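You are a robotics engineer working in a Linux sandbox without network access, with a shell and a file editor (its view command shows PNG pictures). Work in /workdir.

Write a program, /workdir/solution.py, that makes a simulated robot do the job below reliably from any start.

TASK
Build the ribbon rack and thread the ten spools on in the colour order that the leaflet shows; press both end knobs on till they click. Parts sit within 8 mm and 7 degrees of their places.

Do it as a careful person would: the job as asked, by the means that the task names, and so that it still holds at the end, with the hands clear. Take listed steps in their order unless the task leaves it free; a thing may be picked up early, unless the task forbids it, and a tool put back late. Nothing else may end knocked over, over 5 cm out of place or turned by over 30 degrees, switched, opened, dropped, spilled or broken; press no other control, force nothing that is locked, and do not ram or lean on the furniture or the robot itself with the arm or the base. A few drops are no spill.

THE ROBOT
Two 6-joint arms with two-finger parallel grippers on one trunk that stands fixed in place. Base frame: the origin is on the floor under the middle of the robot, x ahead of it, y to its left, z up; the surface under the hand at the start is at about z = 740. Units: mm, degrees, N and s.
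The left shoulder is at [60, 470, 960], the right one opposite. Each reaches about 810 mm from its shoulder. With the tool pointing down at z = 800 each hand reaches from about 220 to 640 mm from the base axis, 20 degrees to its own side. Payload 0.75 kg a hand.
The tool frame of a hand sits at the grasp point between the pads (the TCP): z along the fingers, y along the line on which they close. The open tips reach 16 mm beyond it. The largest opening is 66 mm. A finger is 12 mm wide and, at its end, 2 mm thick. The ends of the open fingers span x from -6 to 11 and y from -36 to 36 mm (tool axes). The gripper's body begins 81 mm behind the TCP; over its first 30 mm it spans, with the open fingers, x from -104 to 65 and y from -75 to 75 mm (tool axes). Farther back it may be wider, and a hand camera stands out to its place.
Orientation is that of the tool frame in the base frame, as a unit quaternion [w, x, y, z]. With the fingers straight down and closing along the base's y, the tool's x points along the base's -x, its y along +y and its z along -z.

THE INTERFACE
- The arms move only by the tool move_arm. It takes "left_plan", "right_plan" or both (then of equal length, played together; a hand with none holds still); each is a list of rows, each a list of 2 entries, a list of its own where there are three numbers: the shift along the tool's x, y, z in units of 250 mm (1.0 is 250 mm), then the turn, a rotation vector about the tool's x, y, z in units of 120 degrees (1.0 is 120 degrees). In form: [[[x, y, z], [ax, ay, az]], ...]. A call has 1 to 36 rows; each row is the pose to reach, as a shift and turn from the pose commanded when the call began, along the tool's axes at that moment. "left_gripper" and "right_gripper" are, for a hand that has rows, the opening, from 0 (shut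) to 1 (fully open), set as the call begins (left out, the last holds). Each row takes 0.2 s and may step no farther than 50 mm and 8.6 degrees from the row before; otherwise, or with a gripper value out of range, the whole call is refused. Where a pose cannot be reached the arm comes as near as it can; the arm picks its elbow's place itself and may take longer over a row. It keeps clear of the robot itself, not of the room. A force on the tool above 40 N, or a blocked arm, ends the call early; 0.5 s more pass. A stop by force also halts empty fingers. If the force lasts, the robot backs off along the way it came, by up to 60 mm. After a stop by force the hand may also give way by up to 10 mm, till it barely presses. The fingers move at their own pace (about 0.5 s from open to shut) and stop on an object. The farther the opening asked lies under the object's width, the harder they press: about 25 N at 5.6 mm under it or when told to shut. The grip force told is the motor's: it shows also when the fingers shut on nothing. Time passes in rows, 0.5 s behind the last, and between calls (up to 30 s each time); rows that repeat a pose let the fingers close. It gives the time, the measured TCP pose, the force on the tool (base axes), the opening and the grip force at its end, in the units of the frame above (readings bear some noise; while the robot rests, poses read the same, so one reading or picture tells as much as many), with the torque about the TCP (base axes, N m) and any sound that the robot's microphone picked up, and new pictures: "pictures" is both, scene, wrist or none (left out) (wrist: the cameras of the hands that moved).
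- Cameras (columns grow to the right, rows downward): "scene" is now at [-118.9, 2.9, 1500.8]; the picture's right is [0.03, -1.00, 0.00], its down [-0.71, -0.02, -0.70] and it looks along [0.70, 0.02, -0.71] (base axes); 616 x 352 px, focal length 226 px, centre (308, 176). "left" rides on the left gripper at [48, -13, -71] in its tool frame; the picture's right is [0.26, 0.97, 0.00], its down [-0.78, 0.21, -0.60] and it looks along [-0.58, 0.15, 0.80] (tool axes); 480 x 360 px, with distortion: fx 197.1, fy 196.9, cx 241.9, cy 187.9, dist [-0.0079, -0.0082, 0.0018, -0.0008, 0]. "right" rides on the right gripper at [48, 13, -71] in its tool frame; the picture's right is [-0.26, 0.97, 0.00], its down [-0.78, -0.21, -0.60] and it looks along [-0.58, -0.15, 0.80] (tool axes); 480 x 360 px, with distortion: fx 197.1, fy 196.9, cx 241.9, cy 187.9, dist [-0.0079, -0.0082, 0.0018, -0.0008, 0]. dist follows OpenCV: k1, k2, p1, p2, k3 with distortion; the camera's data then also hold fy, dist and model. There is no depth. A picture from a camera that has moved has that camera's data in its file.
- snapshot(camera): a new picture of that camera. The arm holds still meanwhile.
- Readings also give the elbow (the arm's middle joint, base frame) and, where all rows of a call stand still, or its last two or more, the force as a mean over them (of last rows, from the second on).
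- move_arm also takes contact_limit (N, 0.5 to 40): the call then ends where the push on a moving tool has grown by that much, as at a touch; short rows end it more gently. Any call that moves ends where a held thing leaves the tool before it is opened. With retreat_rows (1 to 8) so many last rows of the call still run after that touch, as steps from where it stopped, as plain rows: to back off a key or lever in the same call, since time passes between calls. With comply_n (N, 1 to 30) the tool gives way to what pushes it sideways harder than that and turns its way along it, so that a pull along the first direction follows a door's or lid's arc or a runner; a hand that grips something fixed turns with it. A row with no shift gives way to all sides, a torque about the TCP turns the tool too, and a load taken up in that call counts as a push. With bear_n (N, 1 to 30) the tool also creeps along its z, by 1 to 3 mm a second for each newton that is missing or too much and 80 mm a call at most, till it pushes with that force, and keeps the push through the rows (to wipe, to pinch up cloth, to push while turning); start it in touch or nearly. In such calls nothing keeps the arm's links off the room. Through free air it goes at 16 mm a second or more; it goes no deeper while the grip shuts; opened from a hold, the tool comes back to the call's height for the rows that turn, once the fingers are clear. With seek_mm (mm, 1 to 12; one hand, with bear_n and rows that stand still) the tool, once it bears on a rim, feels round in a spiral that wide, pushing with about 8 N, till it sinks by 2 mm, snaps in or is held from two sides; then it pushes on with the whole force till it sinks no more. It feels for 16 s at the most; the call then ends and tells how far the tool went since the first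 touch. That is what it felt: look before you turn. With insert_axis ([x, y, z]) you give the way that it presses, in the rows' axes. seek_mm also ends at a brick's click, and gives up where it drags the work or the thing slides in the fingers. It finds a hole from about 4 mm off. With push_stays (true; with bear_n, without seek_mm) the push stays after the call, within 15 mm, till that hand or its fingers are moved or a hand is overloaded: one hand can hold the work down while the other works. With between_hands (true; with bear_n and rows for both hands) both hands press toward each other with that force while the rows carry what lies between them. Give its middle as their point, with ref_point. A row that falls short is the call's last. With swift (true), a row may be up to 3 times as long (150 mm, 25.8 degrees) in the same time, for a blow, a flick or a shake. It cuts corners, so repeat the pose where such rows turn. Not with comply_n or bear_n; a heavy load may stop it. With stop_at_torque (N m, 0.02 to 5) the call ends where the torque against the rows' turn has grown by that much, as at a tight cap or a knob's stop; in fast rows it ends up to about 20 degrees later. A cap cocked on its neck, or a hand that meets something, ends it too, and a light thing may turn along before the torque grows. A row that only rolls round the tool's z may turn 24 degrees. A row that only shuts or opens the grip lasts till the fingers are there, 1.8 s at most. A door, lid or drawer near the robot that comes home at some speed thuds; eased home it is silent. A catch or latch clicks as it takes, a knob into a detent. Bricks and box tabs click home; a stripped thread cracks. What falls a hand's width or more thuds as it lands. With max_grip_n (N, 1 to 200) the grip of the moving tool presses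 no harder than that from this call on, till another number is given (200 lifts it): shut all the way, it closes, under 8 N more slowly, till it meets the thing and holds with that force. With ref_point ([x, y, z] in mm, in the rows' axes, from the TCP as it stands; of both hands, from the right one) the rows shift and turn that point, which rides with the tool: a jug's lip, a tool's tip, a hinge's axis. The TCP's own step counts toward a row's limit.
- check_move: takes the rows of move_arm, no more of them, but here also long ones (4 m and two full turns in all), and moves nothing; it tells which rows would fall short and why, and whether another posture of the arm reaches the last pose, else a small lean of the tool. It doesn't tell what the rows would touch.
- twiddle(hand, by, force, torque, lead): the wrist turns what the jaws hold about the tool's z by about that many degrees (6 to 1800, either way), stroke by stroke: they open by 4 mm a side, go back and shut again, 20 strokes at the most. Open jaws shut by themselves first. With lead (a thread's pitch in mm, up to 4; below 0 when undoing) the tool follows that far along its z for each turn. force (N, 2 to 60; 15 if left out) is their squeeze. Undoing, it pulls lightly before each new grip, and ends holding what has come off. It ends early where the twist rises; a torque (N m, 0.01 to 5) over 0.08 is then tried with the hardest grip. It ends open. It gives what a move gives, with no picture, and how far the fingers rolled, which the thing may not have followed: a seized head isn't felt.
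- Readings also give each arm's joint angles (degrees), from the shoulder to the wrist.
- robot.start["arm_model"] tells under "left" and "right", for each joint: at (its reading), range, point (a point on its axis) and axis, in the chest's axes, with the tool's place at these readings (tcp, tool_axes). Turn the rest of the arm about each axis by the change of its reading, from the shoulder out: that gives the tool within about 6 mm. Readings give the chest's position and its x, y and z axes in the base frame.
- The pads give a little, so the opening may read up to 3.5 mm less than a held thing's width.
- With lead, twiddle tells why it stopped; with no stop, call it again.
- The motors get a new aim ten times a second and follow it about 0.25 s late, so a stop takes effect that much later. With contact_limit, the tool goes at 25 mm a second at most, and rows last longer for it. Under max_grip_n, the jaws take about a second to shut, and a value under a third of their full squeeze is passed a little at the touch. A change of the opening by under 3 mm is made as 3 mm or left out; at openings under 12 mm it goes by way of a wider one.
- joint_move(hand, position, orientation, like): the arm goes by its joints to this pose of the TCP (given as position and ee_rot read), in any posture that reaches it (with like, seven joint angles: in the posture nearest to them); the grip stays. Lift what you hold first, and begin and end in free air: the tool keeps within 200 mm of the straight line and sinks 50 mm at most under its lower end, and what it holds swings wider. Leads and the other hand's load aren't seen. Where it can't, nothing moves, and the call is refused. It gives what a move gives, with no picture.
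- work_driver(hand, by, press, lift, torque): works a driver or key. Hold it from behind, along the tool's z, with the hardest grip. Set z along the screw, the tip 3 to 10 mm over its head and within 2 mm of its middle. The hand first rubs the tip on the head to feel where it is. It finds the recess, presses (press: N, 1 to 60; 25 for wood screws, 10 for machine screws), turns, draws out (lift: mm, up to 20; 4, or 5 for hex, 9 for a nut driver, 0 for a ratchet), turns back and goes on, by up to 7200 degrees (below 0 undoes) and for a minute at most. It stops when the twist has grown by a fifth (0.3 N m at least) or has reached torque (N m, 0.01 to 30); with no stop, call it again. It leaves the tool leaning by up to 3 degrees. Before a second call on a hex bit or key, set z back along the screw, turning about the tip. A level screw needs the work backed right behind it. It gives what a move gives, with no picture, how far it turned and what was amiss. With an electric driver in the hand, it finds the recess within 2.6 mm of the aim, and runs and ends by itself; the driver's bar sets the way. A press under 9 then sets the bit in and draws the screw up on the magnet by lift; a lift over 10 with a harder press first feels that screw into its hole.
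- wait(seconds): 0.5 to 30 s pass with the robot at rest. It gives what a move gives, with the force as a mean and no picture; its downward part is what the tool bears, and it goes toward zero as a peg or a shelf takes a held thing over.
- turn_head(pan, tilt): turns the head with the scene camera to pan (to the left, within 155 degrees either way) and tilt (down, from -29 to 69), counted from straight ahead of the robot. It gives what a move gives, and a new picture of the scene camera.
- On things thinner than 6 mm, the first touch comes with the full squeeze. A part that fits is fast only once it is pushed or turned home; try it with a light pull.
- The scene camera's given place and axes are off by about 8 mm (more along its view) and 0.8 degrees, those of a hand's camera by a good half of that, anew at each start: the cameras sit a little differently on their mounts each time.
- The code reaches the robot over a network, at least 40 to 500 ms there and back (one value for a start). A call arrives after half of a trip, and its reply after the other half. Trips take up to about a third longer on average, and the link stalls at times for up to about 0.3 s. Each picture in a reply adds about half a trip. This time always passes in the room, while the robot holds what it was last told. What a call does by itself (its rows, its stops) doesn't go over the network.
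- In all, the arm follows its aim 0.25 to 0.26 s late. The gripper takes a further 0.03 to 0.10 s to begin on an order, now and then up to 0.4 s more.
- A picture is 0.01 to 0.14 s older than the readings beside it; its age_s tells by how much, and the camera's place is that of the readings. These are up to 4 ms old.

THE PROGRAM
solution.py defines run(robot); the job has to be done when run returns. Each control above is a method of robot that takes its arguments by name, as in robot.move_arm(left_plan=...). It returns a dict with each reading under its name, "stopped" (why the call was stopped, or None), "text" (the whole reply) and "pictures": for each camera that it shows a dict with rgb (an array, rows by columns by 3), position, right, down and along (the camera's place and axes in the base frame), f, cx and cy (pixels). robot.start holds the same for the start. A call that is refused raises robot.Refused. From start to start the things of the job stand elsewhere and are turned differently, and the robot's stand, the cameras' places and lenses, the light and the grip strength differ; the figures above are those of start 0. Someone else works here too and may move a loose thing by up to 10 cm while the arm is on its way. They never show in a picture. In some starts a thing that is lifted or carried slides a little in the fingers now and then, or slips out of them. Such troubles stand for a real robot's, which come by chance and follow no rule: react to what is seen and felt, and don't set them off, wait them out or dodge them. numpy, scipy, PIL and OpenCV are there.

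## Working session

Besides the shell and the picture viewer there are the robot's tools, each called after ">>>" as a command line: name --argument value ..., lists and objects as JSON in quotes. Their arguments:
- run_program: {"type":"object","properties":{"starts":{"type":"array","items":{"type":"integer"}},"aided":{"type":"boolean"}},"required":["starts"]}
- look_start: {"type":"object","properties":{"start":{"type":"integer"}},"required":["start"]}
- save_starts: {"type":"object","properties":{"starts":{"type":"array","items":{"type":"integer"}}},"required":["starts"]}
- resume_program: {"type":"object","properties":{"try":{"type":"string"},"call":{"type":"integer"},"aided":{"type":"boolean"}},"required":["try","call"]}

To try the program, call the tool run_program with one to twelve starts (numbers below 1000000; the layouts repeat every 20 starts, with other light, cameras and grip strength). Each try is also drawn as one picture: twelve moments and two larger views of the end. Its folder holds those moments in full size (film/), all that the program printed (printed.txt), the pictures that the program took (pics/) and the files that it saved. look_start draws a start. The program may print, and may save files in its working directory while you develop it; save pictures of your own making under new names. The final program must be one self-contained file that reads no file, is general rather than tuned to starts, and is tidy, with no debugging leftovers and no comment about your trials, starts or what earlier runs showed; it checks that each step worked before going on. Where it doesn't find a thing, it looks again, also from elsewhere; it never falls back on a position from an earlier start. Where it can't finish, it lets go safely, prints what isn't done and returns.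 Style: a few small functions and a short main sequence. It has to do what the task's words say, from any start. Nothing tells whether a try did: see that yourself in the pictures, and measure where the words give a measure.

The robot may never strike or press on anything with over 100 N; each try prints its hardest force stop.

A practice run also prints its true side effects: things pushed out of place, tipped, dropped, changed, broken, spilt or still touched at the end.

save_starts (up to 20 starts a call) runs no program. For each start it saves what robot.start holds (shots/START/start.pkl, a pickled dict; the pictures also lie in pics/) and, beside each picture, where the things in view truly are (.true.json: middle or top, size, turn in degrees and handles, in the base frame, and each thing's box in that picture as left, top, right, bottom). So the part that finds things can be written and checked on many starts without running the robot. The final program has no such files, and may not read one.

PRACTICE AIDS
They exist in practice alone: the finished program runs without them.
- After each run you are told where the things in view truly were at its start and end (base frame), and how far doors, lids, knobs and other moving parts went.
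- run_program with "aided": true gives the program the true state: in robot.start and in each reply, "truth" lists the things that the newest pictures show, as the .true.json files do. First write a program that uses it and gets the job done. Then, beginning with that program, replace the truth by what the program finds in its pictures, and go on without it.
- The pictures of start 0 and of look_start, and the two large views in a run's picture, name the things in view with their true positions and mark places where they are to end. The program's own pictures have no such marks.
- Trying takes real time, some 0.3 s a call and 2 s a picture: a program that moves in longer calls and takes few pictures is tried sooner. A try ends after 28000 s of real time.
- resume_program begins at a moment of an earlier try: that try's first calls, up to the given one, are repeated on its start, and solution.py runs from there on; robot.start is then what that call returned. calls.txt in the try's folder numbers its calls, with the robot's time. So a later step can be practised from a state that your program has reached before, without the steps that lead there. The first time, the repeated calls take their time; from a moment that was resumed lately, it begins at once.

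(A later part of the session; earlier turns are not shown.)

```bash
cd /workdir && cat src/c_vision.py src/d_arm.py
```

```text
# ---------------------------------------------------------------- pictures

def tint(rgb):
    """Colours as log(red / green), log(blue / green) and log brightness."""
    level = np.log(rgb + 6)
    return np.stack([level[..., 0] - level[..., 1], level[..., 2] - level[..., 1], level.mean(-1)], -1)


def likeness(tints, paint):
    return np.exp(-(((tints - PAINT_MEAN[paint]) / PAINT_SPREAD[paint]) ** 2).sum(-1) / 3)


def camera_pose(shot):
    T = np.eye(4)
    T[:3, :3] = Rotation.from_matrix(np.transpose([shot["right"], shot["down"], shot["along"]])).as_matrix()
    T[:3, 3] = shot["position"]
    return T


class Picture:
    """One picture with its lens. `camera` is a frame, which carries the camera's colour cast."""
    STEP = 3

    def __init__(self, shot, camera):
        self.camera, self.rgb = camera, shot["rgb"].astype(np.float32)
        self.size = np.array(self.rgb.shape[1::-1])
        self.focal = np.array([shot["f"], shot.get("fy", shot["f"])])
        self.centre = np.array([shot["cx"], shot["cy"]]) - .5
        self.dist = np.array(shot.get("dist", np.zeros(5)), float)
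        self.pose, self.cast = camera.pose, getattr(camera, "cast", None)
        if self.cast is None:
            tints = self.coarse()[1].reshape(-1, 3)
            self.cast = np.median(tints[tints[:, 2] > np.median(tints[:, 2]) - .3], axis=0) - (.02, -.02, .25)

    def project(self, points):
        """The pixels of world points; those behind the camera fall outside the picture."""
        seen = (points - self.pose[:3, 3]) @ self.pose[:3, :3]
        x, y = np.moveaxis(np.clip(seen[..., :2] / np.maximum(seen[..., 2:], 1e-6), -2, 2), -1, 0)
        k1, k2, p1, p2, k3 = self.dist
        r = np.minimum(x * x + y * y, 3)
        radial = 1 + r * (k1 + r * (k2 + r * k3))
        return self.centre + self.focal * np.stack([x * radial + 2 * p1 * x * y + p2 * (r + 2 * x * x),
                                                    y * radial + 2 * p2 * x * y + p1 * (r + 2 * y * y)], -1)

    def inside(self, pixels, border=3):
        return ((pixels > border) & (pixels < self.size - 1 - border)).all(-1)

    def colours(self, pixels):
        if not pixels.size:
            return np.zeros(pixels.shape[:2] + (3,))
        return cv2.remap(self.rgb, pixels.astype(np.float32), None, cv2.INTER_LINEAR,
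                         borderMode=cv2.BORDER_REPLICATE)

    def coarse(self):
        """A thinned grid of pixels: their rays in the world and their tints."""
        pixels = np.stack(np.meshgrid(*[np.arange(1., n, self.STEP) for n in self.size]), -1)
        flat = cv2.undistortPoints(((pixels - self.centre) / self.focal).reshape(-1, 1, 2), np.eye(3), self.dist)
        rays = unit(np.c_[flat[:, 0], np.ones(len(flat))]) @ self.pose[:3, :3].T
        return rays, tint(cv2.blur(self.rgb, (self.STEP, self.STEP))[1::self.STEP, 1::self.STEP])

    def balance(self, bodies):
        """Takes the colour cast from the mat, where enough of it shows."""
        rays, tints = self.coarse()
        paint = render(bodies, self.pose[:3, 3], rays[::7])[1]
        mat = tints.reshape(-1, 3)[::7][paint == PAINT["mat"]]
        if len(mat) > 30:
            self.cast = np.median(mat, axis=0) - PAINT_MEAN[PAINT["mat"]]


class Evidence:
    """What a picture says for poses of one body: colours that nothing else explains, and outlines."""

    def __init__(self, picture, body, others):
        self.picture, self.body, picture.pose = picture, body, picture.camera.pose
        rays, tints = picture.coarse()
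        tints = tints - picture.cast
        depth, paint, _ = (a.reshape(tints.shape[:2]) for a in render(others, picture.pose[:3, 3], rays))
        explained = np.where(paint == PAINT["any"], .3, likeness(tints, paint))
        self.depth, self.gain = depth, np.zeros((len(PAINTS),) + depth.shape)
        for own in np.unique(body.skin[2]):
            self.gain[own] = cv2.GaussianBlur(likeness(tints, own) - explained, (0, 0), .6)
        smooth = cv2.GaussianBlur(np.log(picture.rgb + 20), (0, 0), .8)
        slope = cv2.Sobel(smooth, -1, 1, 0) + 1j * cv2.Sobel(smooth, -1, 0, 1)
        grain = (slope ** 2).sum(-1) / ((abs(slope) ** 2).sum(-1) + .05)
        self.grain = cv2.GaussianBlur(grain.real, (0, 0), 1) + 1j * cv2.GaussianBlur(grain.imag, (0, 0), 1)

    def sample(self, points):
        """Pixels of points, their cells in the thinned grid, and whether they are in sight."""
        exact = self.picture.project(points)
        pixels = np.clip(exact, 0, self.picture.size - 2)
        cells = tuple(np.moveaxis((pixels[..., ::-1] + .5) // Picture.STEP, -1, 0).astype(int))
        near = norm(points - self.picture.pose[:3, 3], axis=-1) < self.depth[cells] + 10
        return pixels, cells, near & self.picture.inside(exact)

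    def colour(self, poses, every=1):
        """The gain in colour and the area in sight, both as shares of the area that faces the camera."""
        points, normals, paints = (column[::every] for column in self.body.skin)
        points = placed(poses, points)
        area = np.maximum(np.sum((self.picture.pose[:3, 3] - points) @ poses[:, :3, :3] * normals, -1), 0)
        area /= area.sum(-1, keepdims=True) + 1e-9
        _, cells, seen = self.sample(points)
        return (area * seen * self.gain[(paints,) + cells]).sum(-1), (area * seen).sum(-1)

    def outline(self, poses, every=1):
        """How well the picture's edges run along those of the body, from -1 to 1."""
        eye = placed(inv(poses[0]), self.picture.pose[None, :3, 3])[0]
        points, tangents = (np.vstack(a) for a in zip(*[shape.edges(eye) for shape in self.body.model]))
        some = np.linspace(0, len(points) - 1, 140 // every).astype(int)
        pixels, _, seen = self.sample(placed(poses, points[some]))
        run = unit(self.picture.project(placed(poses, points[some] + tangents[some] / 10)) - pixels) @ (1, 1j)
        grain = self.grain[tuple(np.moveaxis(pixels[..., ::-1] + .5, -1, 0).astype(int))]
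        return (-(grain * run.conj() ** 2).real * seen).mean(-1)


def merit(evidences, poses, every=1):
    """What several pictures say for each pose, by the part of the body that they show."""
    total, sight = 0, .7
    for evidence in evidences:
        gain, seen = evidence.colour(poses, every)
        total, sight = total + gain + evidence.outline(poses, every), sight + seen
    return total / sight


def climb(score, cov, count=200, rounds=9):
    """The step that scores best within a Gaussian doubt, by the cross-entropy method."""
    random = np.random.default_rng(0)
    values, vectors = np.linalg.eigh(cov)
    scale = vectors * np.sqrt(np.maximum(values, 0))
    mean, shape = np.zeros(len(cov)), 1.5 * np.eye(len(cov))
    for _ in range(rounds):
        draws = random.multivariate_normal(mean, shape, count)
        best = draws[np.argsort(.002 * (draws ** 2).sum(1) - score(draws @ scale.T))[:count // 8]]
        mean, shape = best.mean(0), .8 * np.cov(best.T) + .2 * shape
    return scale @ mean


# ---------------------------------------------------------------- fitting edges

class Edges:
    """The samples of model edges that a picture should show, and the picture's edge beside each."""
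    CREASED, WEIGHTS = [PAINT["white"], PAINT["wood"]], (2, 2, .35)

    def __init__(self, picture, bodies, wanted):
        self.picture, self.wanted, eye = picture, wanted, picture.pose[:3, 3]
        found = []
        for k, body in enumerate(wanted):
            T = body.pose
            points, tangents = (np.vstack(a) for a in zip(*[s.edges((eye - T[:3, 3]) @ T[:3, :3]) for s in body.shapes]))
            found.append((np.full(len(points), k), points, placed(T, points), tangents @ T[:3, :3].T))
        owner, local, points, tangents = (np.concatenate(column) for column in zip(*found))
        rays = unit(points - eye)
        across = np.cross(rays, tangents)
        keep = picture.inside(picture.project(points), 5) & (norm(across, axis=1) > .12)
        owner, local, points, rays, across = owner[keep], local[keep], points[keep], rays[keep], unit(across[keep])
        beside = unit(rays + np.array([-1.4, -.15, .15, 1.4])[:, None, None] * across / picture.focal[0])
        reach, paint, face = (a.reshape(4, -1) for a in render(bodies, eye, beside.reshape(-1, 3)))
        keep = (reach[1:3].max(0) > norm(points - eye, axis=1) - .6) & (paint != PAINT["hand"]).all(0)
        keep &= (paint[0] == paint[1]) & (paint[2] == paint[3])
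        contrast = norm((PAINT_MEAN[paint[0]] - PAINT_MEAN[paint[3]]) * self.WEIGHTS, axis=1) > .15
        keep &= np.where(paint[0] == paint[3], (face[0] != face[3]) & np.isin(paint[0], self.CREASED),
                         contrast | (paint[0] * paint[3] == PAINT["any"]))
        self.outward = np.sign(np.minimum(reach[3, keep], 1e4) - np.minimum(reach[0, keep], 1e4)) * (paint[0] != paint[3])[keep]
        self.owner, self.local, self.paints = owner[keep], local[keep], paint[::3, keep, None]
        self.pixels = picture.project(points[keep])
        run = unit(picture.project(points[keep] + np.cross(across[keep], rays[keep]) / 10) - self.pixels)
        self.normals = run[:, ::-1] * (-1, 1)

    def match(self, reach):
        """Looks up to `reach` pixels to each side of each sample for an edge between the right colours."""
        offsets = np.arange(-21, 22) / 2
        line = self.pixels[:, None] + offsets[:, None] * self.normals[:, None]
        run = self.normals[:, None, ::-1] * (1, -1)
        rgb = np.mean([self.picture.colours(line + k * run) for k in (-.8, 0, .8)], axis=0)
        tints, offsets = tint(rgb) - self.picture.cast, offsets[4:-4]
        steep = norm(rgb[:, 6:-2] - rgb[:, 2:-6], axis=2)
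        before, after = self.paints
        change = tints[:, 8:] - tints[:, :-8]
        due = unit((PAINT_MEAN[after] - PAINT_MEAN[before]) * self.WEIGHTS)
        known = (before != after) & (before * after != 0)
        fit = np.where(known, np.maximum((unit(change * self.WEIGHTS) * due).sum(2), 0), 1)
        fit *= np.tanh(norm(change * (2, 2, 1), axis=2) / .4) * np.exp(-.5 * (offsets / reach[:, None]) ** 2)
        fit *= (.25 + likeness(tints[:, :-8], before)) * (.25 + likeness(tints[:, 8:], after))
        peaks = (steep[:, 1:-1] >= steep[:, :-2]) & (steep[:, 1:-1] > np.maximum(steep[:, 2:], 6))
        fit = fit[:, 1:-1] * peaks * (abs(offsets[1:-1]) <= reach[:, None])
        rows, best = np.arange(len(fit)), fit.argmax(1)
        left, top, right = (steep[rows, best + k] for k in range(3))
        shift = offsets[best + 1] + np.clip(.25 * (left - right) / np.minimum(left - 2 * top + right, -1e-6), -1, 1)
        self.found = self.pixels + shift[:, None] * self.normals
        self.weights = np.where(fit[rows, best] > .08, np.minimum(fit[rows, best], 1), 0)

    def linear(self, k, body):
        """For one body's samples: which they are, their pixels per world twist, and how far off each lies."""
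        own = np.flatnonzero(self.owner == k)
        points = placed(body.pose, self.local[own])
        pixels = self.picture.project(points + np.vstack([np.zeros(3), .01 * np.eye(3)])[:, None])
        slope = 100 * ((pixels[1:] - pixels[0]) * self.normals[own]).sum(-1).T
        return own, np.c_[slope, np.cross(points, slope)], ((self.found[own] - pixels[0]) * self.normals[own]).sum(1)


class Fit:
    """One update of the filter by one picture. `agreement` tells for each body how many of its edge
    samples were due in the picture and which share of them was found."""

    def __init__(self, belief, picture):
        self.belief, self.picture, self.before = belief, picture, belief.save()
        self.state, self.cov, self.agreement = np.zeros(len(belief.cov)), belief.cov.copy(), {}

    def move(self, state):
        self.belief.restore(self.before)
        self.belief.correct(state)
        self.state, self.picture.pose = state, self.picture.camera.pose

    def doubt(self, body):
        """How many pixels the body may lie from where it is drawn."""
        points = placed(body.pose, body.skin[0][::5])
        points = points[self.picture.inside(self.picture.project(points), -20)]
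        J = self.belief.jacobian(body) - self.belief.jacobian(self.picture.camera)
        moves = np.dstack([np.zeros((len(points), 1, 1)) + np.eye(3), np.cross(points[:, None], np.eye(3))])
        mm = np.sqrt(np.einsum("nij,jk,nik->n", moves, J @ self.cov @ J.T, moves))
        pixels = mm / norm(points - self.picture.pose[:3, 3], axis=1) * self.picture.focal[0]
        return np.median(pixels) if len(points) else 0

    def search(self, body):
        """Brings a body near its place in the picture, from wherever the doubt allows."""
        others = [other for other in self.belief.bodies() if not other.rides_on(body)]
        evidence = Evidence(self.picture, body, others)
        J = self.belief.relative(body, self.picture.camera)
        cov = J @ self.cov @ J.T
        step = climb(lambda steps: merit([evidence], body.pose @ stepped(steps)), cov)
        self.move(self.state + self.cov @ J.T @ solve(cov + 1e-6 * np.eye(6), step))

    def solve(self, edges, scale, ignored=()):
        """One Gauss-Newton step toward the matched edges."""
        prior = self.belief.cov
        information, pull = np.zeros_like(prior), np.zeros(len(prior))
        camera = self.belief.jacobian(self.picture.camera)
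        for k, body in enumerate(edges.wanted):
            own, rows, miss = edges.linear(k, body)
            weights = edges.weights[own] / (1 + (miss / scale[own]) ** 2) ** 1.5
            if body not in ignored:
                self.agreement[body] = len(own), np.sum((weights > 0) & (abs(miss) < 1)) / max(len(own), 1)
            if len(own) > 5 and body not in ignored:
                weights *= 4 / (1 + weights.sum() / 50)
                J = self.belief.jacobian(body) - camera
                swell = weights * edges.outward[own]  # blur may widen or narrow the whole outline
                weighted = rows.T * weights - np.outer(rows.T @ swell, swell) / (swell @ edges.outward[own] + 10)
                information += J.T @ weighted @ rows @ J
                pull += J.T @ weighted @ miss
        cov = solve(np.eye(len(prior)) + prior @ information, prior)
        self.cov = (cov + cov.T) / 2
        self.move(self.cov @ (pull + information @ self.state))

    def refine(self, wanted):
        """Fits some bodies by their edges. Those that the picture doesn't bear out are left as they were."""
        doubts = np.clip([2.5 * self.doubt(body) for body in wanted], 3, 8)
        for share in (1, .6, .3):
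            edges = Edges(self.picture, self.belief.bodies(), wanted)
            reach = np.maximum(share * doubts, 2)[edges.owner]
            edges.match(reach)
            for sharpness in (2, 3, 4):
                self.solve(edges, reach / sharpness)
        self.solve(edges, reach / 3, [body for body in wanted if self.agreement[body][1] < .4])

    def run(self, kit, parts):
        """Works out the update and leaves the belief as it was."""
        if self.doubt(kit) > 4:
            self.search(kit)
            self.picture.balance(self.belief.bodies())
            self.refine([kit, parts[0]])
        for part in parts:
            if self.doubt(part) > 5:
                self.search(part)
        self.refine([kit] + parts)
        self.judge()
        self.result = self.state
        self.move(0 * self.state)
        return self

    def apply(self):
        self.move(self.result)
        self.belief.cov = self.cov
        return self

    def judge(self):
        """Sorts the bodies that should show clearly into those that are there and those that are not."""
        bodies = self.belief.bodies()
        rays, tints = self.picture.coarse()
        _, paint, face = render(bodies, self.picture.pose[:3, 3], rays)
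        alike = likeness(tints.reshape(-1, 3) - self.picture.cast, paint)
        self.present, self.absent, self.colour = set(), set(), {}
        for body, (count, share) in self.agreement.items():
            cells = (face // 100 == bodies.index(body)) & (paint != PAINT["any"])
            if count >= 15 and cells.sum() >= 10:
                self.colour[body] = colour = alike[cells].mean()
                if share >= .4 and colour > .35:
                    self.present.add(body)
                elif share < .3 or colour < .25:
                    self.absent.add(body)


# ---------------------------------------------------------------- the arms

UPPER_ARM, FOREARM, WRIST = np.array([59.55, 0, 299.95]), 300, 199.75
JOINT_AXES = np.array([Z, Y, Y, X, Y, X])
LINKS = [np.eye(4), np.eye(4), pose(UPPER_ARM, -90 * Y), np.eye(4), pose(FOREARM * X), np.eye(4)]
TOOL = pose(WRIST * X, 90 * Y)
LOWEST, HIGHEST = np.array([(-100, -50, 24, -168, 14, -168), (100, 66, 150, 168, 110, 168)])
LEVERS = np.array([9, 9, 6, 2.5, 3.5, 1.5])  # about how many mm a degree of each joint counts for
STIFFNESS = np.array([5, 5, 5, 1.2, 1.2, 1.2])  # N m a degree
FOREARM_SHAPES = [box("hand", (-50, 345), around(0, 45), around(0, 45), None)]
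OPEN = 66


def chain(angles):
    """The frames of the six joints and of the tool, seen from the shoulder."""
    frames, T = [], np.eye(4)
    for link, axis, turn in zip(LINKS, JOINT_AXES, np.moveaxis(angles, -1, 0)):
        T = T @ link @ turned(axis, turn)
        frames.append(T)
    return frames + [T @ TOOL]


def joint_angles(T):
    """The inverse of chain, elbow up and wrist bent forward. Too far a pose gets a straight elbow."""
    T = T @ inv(TOOL)
    x, y, z = np.moveaxis(T[..., :3, 3], -1, 0)
    upper, offset = norm(UPPER_ARM), np.arctan2(*UPPER_ARM[::2])
    span = np.minimum(norm(T[..., :3, 3], axis=-1), upper + FOREARM - 1e-6)
    rise = np.arccos(np.clip((upper ** 2 + span ** 2 - FOREARM ** 2) / (2 * upper * span), -1, 1))
    bend = np.arccos(np.clip((span ** 2 - upper ** 2 - FOREARM ** 2) / (2 * upper * FOREARM), -1, 1))
    arm = np.degrees([np.arctan2(y, x), np.arctan2(np.hypot(x, y), z) - rise - offset, bend + offset])
    W = inv(turned(Z, arm[0]) @ turned(Y, arm[1] + arm[2] - 90)) @ T
    wrist = [np.arctan2(W[..., 1, 0], -W[..., 2, 0]), np.arccos(np.clip(W[..., 0, 0], -1, 1)),
             np.arctan2(W[..., 0, 1], W[..., 0, 2])]
    return np.moveaxis(np.concatenate([arm, np.degrees(wrist)]), 0, -1)


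def strain(angles):
    """0 for an easy posture, growing toward the joints' limits and infinite beyond them."""
    room = np.minimum(angles - LOWEST, HIGHEST - angles)
    return np.where(room.min(-1) < 0, np.inf, (np.maximum(1 - room / (10, 8, 25, 30, 20, 20), 0) ** 2).sum(-1))


def between(A, B, count):
    """Poses on the straight way from A to B, without A."""
    return A @ stepped(np.linspace(0, 1, count + 1)[1:, None] * gap(B, A))


def friction(angles, direction):
    """How far each joint's command is expected to lie ahead of the joint, while it moves one way."""
    load = norm(chain(angles)[4][..., :2, 3], axis=-1, keepdims=True) / 400 - 1
    return ((0, -.95, -.4, 0, 0, 0) + load * (0, -.75, -.4, 0, 0, 0)
            + direction * ((.3, .65, .4, .15, .15, .22) + load * (.1, .75, .3, 0, 0, 0)))


class Joints(Frame):
    """The tool where the joints place it. The filter corrects the joints' zeros."""

    def __init__(self, name, parent):
        super().__init__(name, parent)
        self.angles, self.zeros = np.zeros((2, 6))

    def twists(self):
        frames = self.parent.pose @ self.frames
        return np.transpose([twists(T)[:, 3:] @ axis for T, axis in zip(frames, JOINT_AXES)])

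    def correct(self, step):
        self.zeros = self.zeros + step
        self.frames = np.array(chain(self.angles + self.zeros))
        self.local = self.frames[-1]


class Arm:
    """One arm: its frames in the belief, and moves that make up for the friction of its joints."""
    PLAY = spread(.7, .25)

    def __init__(self, robot, side, belief):
        self.robot, self.side, self.belief = robot, side, belief
        model, chest = robot.start["arm_model"][side], np.array(robot.start["chest position"])
        self.origin = pose(chest + model["point"][1])
        self.shoulder = belief.add(Frame(side + " shoulder", None, self.origin), spread(4, .3))
        self.joints = belief.add(Joints(side + " joints", self.shoulder), (1, 1, 1, 2.5, 3, 4))
        self.tool = belief.add(Frame(side + " hand", self.joints), self.PLAY)
        mount = inv(self.read_pose(robot.start)) @ camera_pose(robot.start["pictures"][side])
        self.camera = belief.add(Frame(side + " camera", self.tool, mount), spread(2, .45))
        self.camera.cast = self.held = self.other = None
        self.learned, self.direction = np.zeros((3, 6)), np.zeros(6, int)
        self.read(robot.start)
        self.command = self.aim = self.angles

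    @property
    def angles(self):
        return self.joints.angles

    def read_pose(self, reply):
        turn = Rotation.from_quat(np.roll(reply[self.side + "_ee_rot"], -1)).as_rotvec(degrees=True)
        return pose(reply[self.side + "_position"], turn)

    def read(self, reply):
        angles = joint_angles(inv(self.origin) @ self.read_pose(reply))
        keep = np.exp(-norm((angles - self.angles) * LEVERS) / 300 - .005)
        self.tool.correct((keep - 1) * gap(self.tool.local, np.eye(4)))
        self.belief.loosen(self.tool, self.PLAY * np.sqrt(1 - keep ** 2), keep)
        self.joints.angles = angles
        self.joints.correct(0)
        self.opening, self.force = reply[self.side + "_opening"], np.array(reply[self.side + "_contact_force"])
        self.tool.shapes, self.shot = hand_shapes(round(self.opening)), reply["pictures"].get(self.side)

    def call(self, control, **arguments):
        reply = getattr(self.robot, control)(**arguments)
        for arm in (self, self.other):
            arm.read(reply)
        return reply

    def angles_for(self, T):
        """The joint readings at which the tool truly stands at T."""
        return joint_angles(inv(self.shoulder.pose) @ T @ inv(self.tool.local)) - self.joints.zeros

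    def pose_at(self, angles):
        return self.shoulder.pose @ chain(angles + self.joints.zeros)[-1] @ self.tool.local

    def forearm(self):
        return Frame("forearm", self.shoulder, self.joints.frames[3], FOREARM_SHAPES)

    def synchronise(self):
        """Commands the present posture outright, so that the commanded pose is known."""
        T = self.origin @ chain(self.angles)[-1]
        self.command = self.aim = self.angles
        self.call("joint_move", hand=self.side, position=T[:3, 3].tolist(),
                  orientation=np.roll(Rotation.from_matrix(T[:3, :3]).as_quat(), 1).tolist())

    def commands(self, path):
        """The path with each joint's friction added, by the way in which that joint is moving."""
        lag, last, commands = self.command - self.angles, self.angles, []
        self.moved = np.zeros(6, bool)
        for angles in path:
            moving = abs(angles - last) * LEVERS > .45
            self.direction = np.where(moving, np.sign(angles - last), self.direction).astype(int)
            self.moved |= moving
            ahead = friction(angles, self.direction) + self.learned[self.direction, range(6)]
            lag, last = np.where(self.moved, ahead, lag), np.where(moving, angles, last)
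            commands.append(last + lag)
        return commands

    def send(self, commands, opening=None, look=False, **options):
        """Plays joint commands as rows. Returns the last reply."""
        poses = [chain(self.command)[-1]]
        for T in chain(np.array(commands))[-1]:
            step = gap(T, poses[-1])
            poses += list(between(poses[-1], T, int(max(norm(step[:3]) / 48, norm(step[3:]) / 8.3)) + 1))
        if opening is not None:
            options[self.side + "_gripper"] = float(np.clip(opening / OPEN, 0, 1))
        for first in range(0, len(poses) - 1, 36):
            steps = [gap(T, poses[first]) for T in poses[first + 1:first + 37]]
            options[self.side + "_plan"] = [[(s[:3] / 250).tolist(), (s[3:] / 120).tolist()] for s in steps]
            if look and first + 37 >= len(poses):
                options["pictures"] = "wrist"
            self.reply = reply = self.call("move_arm", **options)
            self.command = joint_angles(poses[first + len(steps)])
            if reply["stopped"] or "out of reach" in reply["text"]:
                self.command = self.angles
                return False
        return True

    def follow(self, path, free=True, **options):
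        """Goes along postures. In free air, it learns the friction from where it ends."""
        self.aim = path[-1]
        arrived = self.send(self.commands(path), **options)
        if arrived and free:
            surprise = np.clip(self.aim - self.angles, -.7, .7) * self.moved
            self.learned[self.direction, range(6)] += (.4, .4, .4, .25, .25, .25) * surprise
        return arrived

    def settle(self, tolerance=1., point=np.zeros(3)):
        """Corrects what the last move left over, until a point of the tool's frame is where it should be."""
        for _ in range(3):
            miss = gap(chain(self.angles)[-1] @ pose(point), chain(self.aim)[-1] @ pose(point))
            if max(norm(miss[:3]), 1.2 * norm(miss[3:])) < tolerance or not self.follow([self.aim]):
                break

    def leaning(self, force, point):
        """By how much the commands must lie beyond the joints to push with a force at a world point."""
        moves = self.joints.twists()
        torques = np.degrees(force @ (moves[:3] + np.cross(moves[3:].T, point).T)) / 1000
        return torques / STIFFNESS

    def press(self, force, point, rows=5):
        """Raises a push from the present posture and holds it for a moment."""
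        lean = self.leaning(force, point)
        ahead = friction(self.angles, np.tanh(lean / .3)) + self.learned.mean(0)
        return self.send([*np.linspace(self.command, self.angles + ahead + lean, rows + 1)[1:]] + [self.angles + ahead + lean] * 2)

    def relax(self):
        """Takes all push off the joints."""
        self.direction[:], self.aim = 0, self.angles
        return self.send(np.linspace(self.command, self.angles + friction(self.angles, 0) + self.learned.mean(0), 4)[1:])

    def line(self, T, pace=25):
        """The postures of a straight move to T, at `pace` mm a row."""
        step = gap(T, self.tool.pose)
        return self.angles_for(between(self.tool.pose, T, int(max(norm(step[:3]), 4 * norm(step[3:])) / pace) + 1))

    def glide(self, postures, pace=40):
        """The postures of a move by the joints through some postures, eased at both ends."""
        corners = np.array([self.angles, *postures])
        way = np.r_[0, np.cumsum(norm(np.diff(corners, axis=0) * np.maximum(LEVERS, 4.5), axis=1) + 1e-6)]
        share = np.linspace(0, 1, int(1.3 * way[-1] / pace) + 2)[1:]
        along = way[-1] * (share - .1 * np.sin(2 * np.pi * share))
        return np.transpose([np.interp(along, way, joint) for joint in corners.T])
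```

```bash
cd /workdir && cat src/e_parts.py src/f_bench.py src/g_handling.py
```

```text
# ---------------------------------------------------------------- parts and their grips

DOWN = turned(Y, 180)
HALF_TURNS = pose(turn=180 * np.array([0 * X, Z, X, Y]))
ROLLS = turned(Y, np.arange(0, 360, 15))
TIP = FINGER[0][0]


class Part(Frame):
    """A body with its ways to look the same, to lie on a flat top and to be gripped."""

    def __init__(self, name, parent, local, shapes, symmetries=(), rests=(), grips=()):
        super().__init__(name, parent, local, shapes)
        size = np.ptp(np.vstack([shape.corners for shape in shapes]), axis=0)
        self.skin = skin(shapes, np.sqrt(size @ np.roll(size, 1) / 130))
        self.model, self.symmetries, self.rests = shapes, np.array(symmetries), rests
        self.grips, self.widths, self.costs = (np.array([grip[k] for grip in grips]) for k in range(3))


def grip(place, heading, pitch, depth):
    """A tool pose from above, turned by `heading`, pitched about the line on which the fingers close,
    with the tips `depth` beyond a place."""
    return pose(place, heading * Z) @ DOWN @ turned(Y, pitch) @ pose((depth - TIP) * Z)


def drum_grips(y, width, headings, depths):
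    return [(grip(y * Y, heading, pitch, depth), width, (pitch / 70) ** 2 + (max(depths) - depth) / 10)
            for heading in headings for pitch in range(-75, 76, 15) for depth in depths]


def make_upright(kit):
    grips = [(grip((0, 0, 72), 0, pitch, 14), 42, (pitch / 40) ** 2) for pitch in range(-50, 51, 10)]
    return Part("upright", kit, pose(UPRIGHT_HOME), upright_shapes(), HALF_TURNS[:2], [0 * X], grips)


def make_tie(kit):
    grips = [(grip((x, 0, 4), 0, pitch, 10), 7.6, (pitch / 60) ** 2 + abs(x) / 40)
             for x in (-20, 0, 20) for pitch in range(-75, 76, 15)]
    return Part("tie bar", kit, pose(TIE_HOME), tie_shapes(), HALF_TURNS, [0 * X, 90 * X], grips)


def make_rod(kit, home):
    return Part("rod", kit, pose(home), rod_shapes(), ROLLS, [2.2 * X], drum_grips(-66, 11, (90, -90), (7, 11)))


def make_knob(kit, home):
    return Part("knob", kit, pose(home), knob_shapes(), ROLLS, [0 * X, 90 * X, -90 * X],
                drum_grips(0, 24, (90, -90), (3, 6, 9)))


def make_spool(kit, colour):
    symmetries = np.concatenate([ROLLS, HALF_TURNS[1] @ ROLLS])
    return Part(colour + " spool", kit, pose((*SPOOL_HOMES[colour], 23.4)), spool_shapes(colour), symmetries,
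                [0 * X, 90 * X], drum_grips(0, 47, (90,), (7, 13)))


@functools.cache
def hand_points(opening):
    """Points all over the hand, closer together on the fingers."""
    shapes = hand_shapes(opening)
    pitches = [24] * 4 + [6, 14] * 2
    return np.vstack([points for shape, pitch in zip(shapes, pitches)
                      for points in (shape.corners, skin([shape], pitch)[0])])


def clearance(bodies, poses, points, far=25):
    """For each pose: how near points that ride on it come to the bodies, up to `far`."""
    world = placed(poses, points).reshape(-1, 3)
    nearest = np.full(len(poses), float(far))
    for body in bodies:
        T = body.pose
        corners = placed(T, np.vstack([shape.corners for shape in body.shapes]))
        near = np.flatnonzero(world[:, 2] < corners[:, 2].max() + far)
        near = near[(abs(world[near, :2] - (corners.max(0) + corners.min(0))[:2] / 2)
                     < np.ptp(corners, axis=0)[:2] / 2 + far).all(1)]
        local = (world[near] - T[:3, 3]) @ T[:3, :3]
        for shape in body.shapes:
            close = ((local > shape.corners.min(0) - far) & (local < shape.corners.max(0) + far)).all(1)
            np.minimum.at(nearest, near[close] // len(points), shape.distance(local[close]))
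    return nearest


def crowding(room):
    """The cost of passing something at this distance."""
    return np.where(room < .3, np.inf, 3 * np.maximum(1 - room / 9, 0) ** 2 + .3 * (1 - room / 25))


# ---------------------------------------------------------------- the bench

class Failure(Exception):
    """A step did not work out."""


FLAT = spread((1, 1, .02), (.02, .02, .4))  # the doubt about a thing that may have slid a little
SLIP = spread((4, .4, 4), (.7, 4, .7))  # the same about a thing that slid between the fingers
PARKED = np.array([0, -15, 105, 0, 85, 0.])


class Bench:
    """The robot, the kit and what is known about them."""

    def __init__(self, robot):
        self.robot, self.belief, self.pictures = robot, Belief(), []
        self.arms = [Arm(robot, side, self.belief) for side in ("left", "right")]
        self.arms[1].other, self.arms[0].other = self.arms
        self.kit = Part("kit", None, pose((0, 0, TABLE_HEIGHT + MAT_THICKNESS)), kit_shapes() + base_shapes())
        self.belief.add(self.kit, spread(0, 0)).shapes = kit_shapes()
        self.base = Part("base", self.kit, np.eye(4), base_shapes())
        self.room = Frame("room", self.kit, shapes=room_shapes())
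        self.upright, self.tie = make_upright(self.kit), make_tie(self.kit)
        self.rods = [make_rod(self.kit, home) for home in ROD_HOMES]
        self.knobs = [make_knob(self.kit, home) for home in KNOB_HOMES]
        self.spools = {colour: make_spool(self.kit, colour) for colour in SPOOL_HOMES}
        self.parts = [self.base, self.upright, self.tie, *self.rods, *self.knobs, *self.spools.values()]
        for part in self.parts:
            self.belief.add(part, spread(1, (1, .01, 1)))
        self.belief.loosen(self.base, FLAT, keep=0)
        self.upright.shapes = self.tie.shapes = ()

    def at(self, *place):
        """A point of the kit's frame in the world."""
        return (self.kit.pose @ (*place, 1))[:3]

    # Seeing

    def jumps(self):
        """The parts that may have moved at a stroke, each with how far and along which axes."""
        held = [(arm.held, SLIP, arm.tool.pose) for arm in self.arms if arm.held]
        return held + [(self.base, 4 * FLAT, self.base.pose @ pose(-60 * Y))]

    def observe(self, shot, camera):
        """Updates the belief from a picture. Where a part fits it badly, a jump of that part is tried."""
        picture, parts = Picture(shot, camera), [part for part in self.parts if part.shapes]
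        fit = Fit(self.belief, picture).run(self.kit, parts)
        for part, doubt, axes in self.jumps():
            count, share = fit.agreement[part]
            if count >= 12 and share < .75:
                before = self.belief.cov.copy()
                self.belief.loosen(part, doubt, axes=axes)
                trial = Fit(self.belief, picture).run(self.kit, parts)
                if trial.agreement[part][1] > max(share + .12, .45) and trial.agreement[part][0] > .7 * count:
                    fit = trial
                else:
                    self.belief.cov = before
        fit.apply()
        if self.kit in fit.present:
            picture.balance(self.belief.bodies())
            camera.cast = picture.cast
            from_kit = inv(self.kit.pose)
            picture.camera = Frame(camera.name, self.kit, from_kit @ picture.pose)
            picture.hands = [Frame("hand", self.kit, from_kit @ arm.tool.pose, arm.tool.shapes) for arm in self.arms]
            self.pictures = self.pictures[-7:] + [picture]
        return fit

    def look(self, arm):
        if not arm.shot:
            arm.send([arm.command], look=True)
        shot, arm.shot = arm.shot, None
        if arm.held:
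            self.belief.loosen(arm.held, SLIP / 12, axes=arm.tool.pose)
        return self.observe(shot, arm.camera)

    def find_kit(self):
        """Finds the mat with its base in a picture of the head's camera."""
        shot = self.robot.turn_head(pan=0, tilt=55)["pictures"]["scene"]
        camera = self.belief.add(Frame("head camera", None, camera_pose(shot)), spread((7, 7, 12), .8))
        evidence = Evidence(Picture(shot, camera), self.kit, [arm.tool for arm in self.arms])
        grid = np.array(list(itertools.product(range(350, 750, 20), range(-200, 500, 20), [self.kit.pose[2, 3]])))
        poses = np.concatenate([pose(grid, yaw * Z) for yaw in (-12, 0, 12)])
        self.belief.put(self.kit, poses[evidence.colour(poses)[0].argmax()], spread((10, 10, 2), (.2, .2, 5)))
        return self.observe(shot, camera)

    def view(self, arm, target, distance, unlike=(), room=20, subject=None, along=-Z):
        """Takes a picture of a point from about this far, along a line unlike some others."""
        sight = unit(arm.camera.local[:3, :3] @ (0, -.25, 1))
        turns = np.array(list(itertools.product(range(0, 360, 20), range(-60, 51, 10), (-40, -20, 0, 20, 40), (1, 1.35, 1.8))))
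        poses = turned(Z, turns[:, 0]) @ turned(Y, 180 + turns[:, 1]) @ turned(X, turns[:, 2])
        poses = pose(target) @ poses @ pose(-arm.camera.local[:3, 3] - distance * turns[:, 3:] * sight)
        lines, angles = poses[:, :3, :3] @ sight, arm.angles_for(poses)
        cost = (angle(lines, unit(np.array(along))) / 45) ** 2 + 2 * np.log(turns[:, 3]) + norm(angles - arm.angles, axis=1) / 250
        cost += sum(2 * np.exp(-(angle(lines, line) / 30) ** 2) for line in unlike)
        cost += 2 * (render([b for b in self.obstacles(arm) if b is not subject], target, -lines)[0] < distance)
        few = np.argsort(cost + strain(angles))[:500]
        best = few[self.best(cost[few] + self.cost(arm, poses[few], margin=room))]
        self.travel(arm, angles[best], look=True)
        return self.look(arm), lines[best]

    def locate(self, part, middle, radius, pictures):
        """The likeliest pose of a part that lies near a point, and what the pictures say for it."""
        part.shapes = part.model
        others = [body for body in [self.kit] + self.parts if body is not part and body.shapes]
        evidences = [Evidence(picture, part, others + picture.hands) for picture in pictures]
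        random = np.random.default_rng(len(pictures))
        places = np.c_[middle[:2] + random.uniform(-radius, radius, (20000, 2)), np.zeros(20000)]
        kit = placed(inv(self.kit.pose), places)
        places[:, 2] = self.at(0, 0, 0)[2] + np.where(within(kit, BASE), BASE_TOP, -MAT_THICKNESS * ~within(kit, MAT))
        poses = []
        for rest in part.rests:
            lying = pose(turn=rest)
            lift = -placed(lying, np.vstack([shape.corners for shape in part.shapes]))[:, 2].min()
            poses.append(pose(places + lift * Z, np.outer(random.uniform(0, 360, len(places)), Z)) @ lying)
        poses = np.concatenate(poses)
        for count, every, jitter in ((4000, 23, 4), (600, 7, 2.5), (150, 3, 1.5), (150, 1, 1), (150, 1, .5)):
            poses = poses[np.argsort(-merit(evidences, poses, every))[:count]]
            steps = random.normal(size=(3, count, 6)) * spread(jitter, (jitter / 5, jitter / 5, jitter))
            shaken = pose(poses[:, :3, 3] + steps[..., :3], steps[..., 3:]) @ pose(-poses[:, :3, 3]) @ poses
            poses = np.concatenate([poses, *shaken])
        merits = merit(evidences, poses)
        return poses[merits.argmax()], merits.max()

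    def touched(self):
        """Allows for the rack having been pushed a little."""
        self.belief.loosen(self.base, FLAT, axes=self.base.pose @ pose(-60 * Y))
        self.belief.loosen(self.kit, FLAT / 4)

    # Moving

    def obstacles(self, arm, ignore=()):
        other = arm.other
        bodies = [body for body in self.belief.bodies() if body not in (arm.tool, arm.held, *ignore)]
        return [self.room, other.forearm()] + bodies

    def cost(self, arm, poses, opening=None, ignore=(), margin=0):
        """How bad each tool pose is for the joints and for the hand's room; infinite where it can't be."""
        cost = strain(arm.angles_for(poses))
        good = np.isfinite(cost)
        points = hand_points(round(arm.opening if opening is None else opening))
        cost[good] += crowding(clearance(self.obstacles(arm, ignore), poses[good], points, 25 + margin) - margin)
        return cost

    @staticmethod
    def best(cost):
        if not np.isfinite(cost).any():
            raise Failure("no hand reaches there")
        return np.unravel_index(cost.argmin(), cost.shape) if cost.ndim > 1 else cost.argmin()

    def travel(self, arm, goal, **options):
        """Moves to a posture by the joints, over whatever is in the way."""
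        points = hand_points(round(max(arm.opening, options.get("opening") or 0)))
        if arm.held:
            points = np.vstack([points, placed(arm.held.local, arm.held.skin[0])])
        start, up = arm.angles, np.array([0, -1, 0, 0, 0, 0])
        routes = [[start + first * up, goal + last * up, goal]
                  for first, last in itertools.product((0, 6, 14, 28), repeat=2)]
        routes += [[np.r_[start[0], PARKED[1:3], start[3:]], np.r_[goal[0], PARKED[1:3], goal[3:]], goal + 10 * up, goal]]
        costs = []
        for route in routes:
            path = arm.glide(route, 20)
            room = clearance(self.obstacles(arm), arm.pose_at(path), points)
            ends = np.minimum(room[0] + .3 * norm((path - start) * LEVERS, axis=1),
                              room[-1] + .3 * norm((path - goal) * LEVERS, axis=1))
            costs.append(len(path) + 8 * np.maximum(np.minimum(ends, 20) - room, 0).max() + 1e4 * (room < np.minimum(ends, 4)).any())
            if costs[-1] == len(path) and len(costs) == 1:
                break
        if min(costs) > 1e4:
            raise Failure("no free way")
        if not arm.follow(arm.glide(routes[np.argmin(costs)]), **options):
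            raise Failure("the arm was stopped on its way")

    def park(self, arm):
        if abs(arm.angles - PARKED).max() > 3:
            self.travel(arm, PARKED)

    def slide(self, arm, T, pace=15, **options):
        """Moves the tool straight to a pose through free air."""
        if not arm.follow(arm.line(T, pace), **options):
            raise Failure("the arm was stopped on its way")


# ---------------------------------------------------------------- picking and placing

HOVER = 70


def back(mm):
    return pose(-mm * Z)


def grip_costs(bench, arm, part, poses, opening, ignore=()):
    """The cost of each grip (columns) in each of a part's symmetric stances (rows), over some poses
    of the part. At the last of these the hand also has to come or go."""
    cost = np.zeros(len(part.symmetries) * len(part.grips))
    tools = [(T @ part.symmetries[:, None] @ part.grips).reshape(-1, 4, 4) for T in poses]
    cost += (angle(tools[-1][:, :3, 2], -Z) / 70) ** 4
    for T, weight in [(T, 1 / len(tools)) for T in tools] + [(tools[-1] @ back(mm), .3) for mm in (HOVER / 2, HOVER)]:
        good = cost < 8
        cost[~good] = np.inf
        cost[good] += weight * bench.cost(arm, T[good], opening, ignore)
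    return cost.reshape(len(part.symmetries), -1)


def choose(bench, part, goals):
    """The hand, its pose on the part and the part's width there that best suit picking and placing."""
    options = []
    for arm in bench.arms:
        other = arm.other.tool
        take = grip_costs(bench, arm, part, [pose(40 * Z) @ part.pose, part.pose], min(part.widths[0] + 20, OPEN), [other])
        give = grip_costs(bench, arm, part, goals, part.widths[0] + 10, [part, other])
        total = take.min(0) + give.min(0) + part.costs
        k = total.argmin()
        options.append((total[k], arm, part.symmetries[take[:, k].argmin()] @ part.grips[k], part.widths[k]))
    return options[bench.best(np.array([option[0] for option in options]))][1:]


def holds(arm, width):
    return width - 4.5 < arm.opening < width + 2


def pick(bench, part, goals):
    """Picks a part up and returns the arm that holds it."""
    arm, hold, width = choose(bench, part, goals)
    bench.park(arm.other)
    bench.travel(arm, arm.angles_for(part.pose @ hold @ back(HOVER)), opening=OPEN, look=True)
    if part not in bench.look(arm).present:
        raise Failure(f"the {part.name} is not where it was")
    bench.slide(arm, part.pose @ hold @ back(22), opening=width + 20, look=True)
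    if part in bench.look(arm).absent:
        raise Failure(f"the {part.name} is not where it was")
    bench.slide(arm, part.pose @ hold @ back(4), 10)
    arm.settle(2)
    bench.slide(arm, part.pose @ hold, 5)
    arm.settle(1.3)
    arm.send([arm.command] * 3, opening=0)
    if not holds(arm, width):
        raise Failure(f"the fingers missed the {part.name}")
    bench.belief.attach(part, arm.tool)
    bench.belief.loosen(part, spread((.7, 2, .7), (1.5, .7, 1.5)), axes=arm.tool.pose)
    arm.held, arm.width = part, width
    bench.slide(arm, pose(45 * Z) @ arm.tool.pose, 10, look=True)
    bench.look(arm)
    return arm


def stance(bench, arm, goals):
    """The symmetric stance in which the held part is best brought to some poses."""
    part = arm.held
    cost = sum(bench.cost(arm, T @ part.symmetries @ inv(part.local), arm.width + 10) for T in goals)
    tools = goals[-1] @ part.symmetries @ inv(part.local)
    cost += .3 * bench.cost(arm, tools @ back(HOVER), arm.width + 10) + len(goals) * (angle(tools[:, :3, 2], -Z) / 70) ** 4
    return part.symmetries[bench.best(cost)]


def tool_for(arm, T):
    """Where the tool has to be for its part to be at T."""
    return T @ inv(arm.held.local)


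def release(bench, arm, parent, doubt):
    part, arm.held = arm.held, None
    bench.belief.attach(part, parent)
    bench.belief.loosen(part, doubt)
    arm.send([arm.command] * 2, opening=arm.width + 14)
    bench.slide(arm, arm.tool.pose @ back(HOVER), 15, look=True)
    return bench.look(arm)
```

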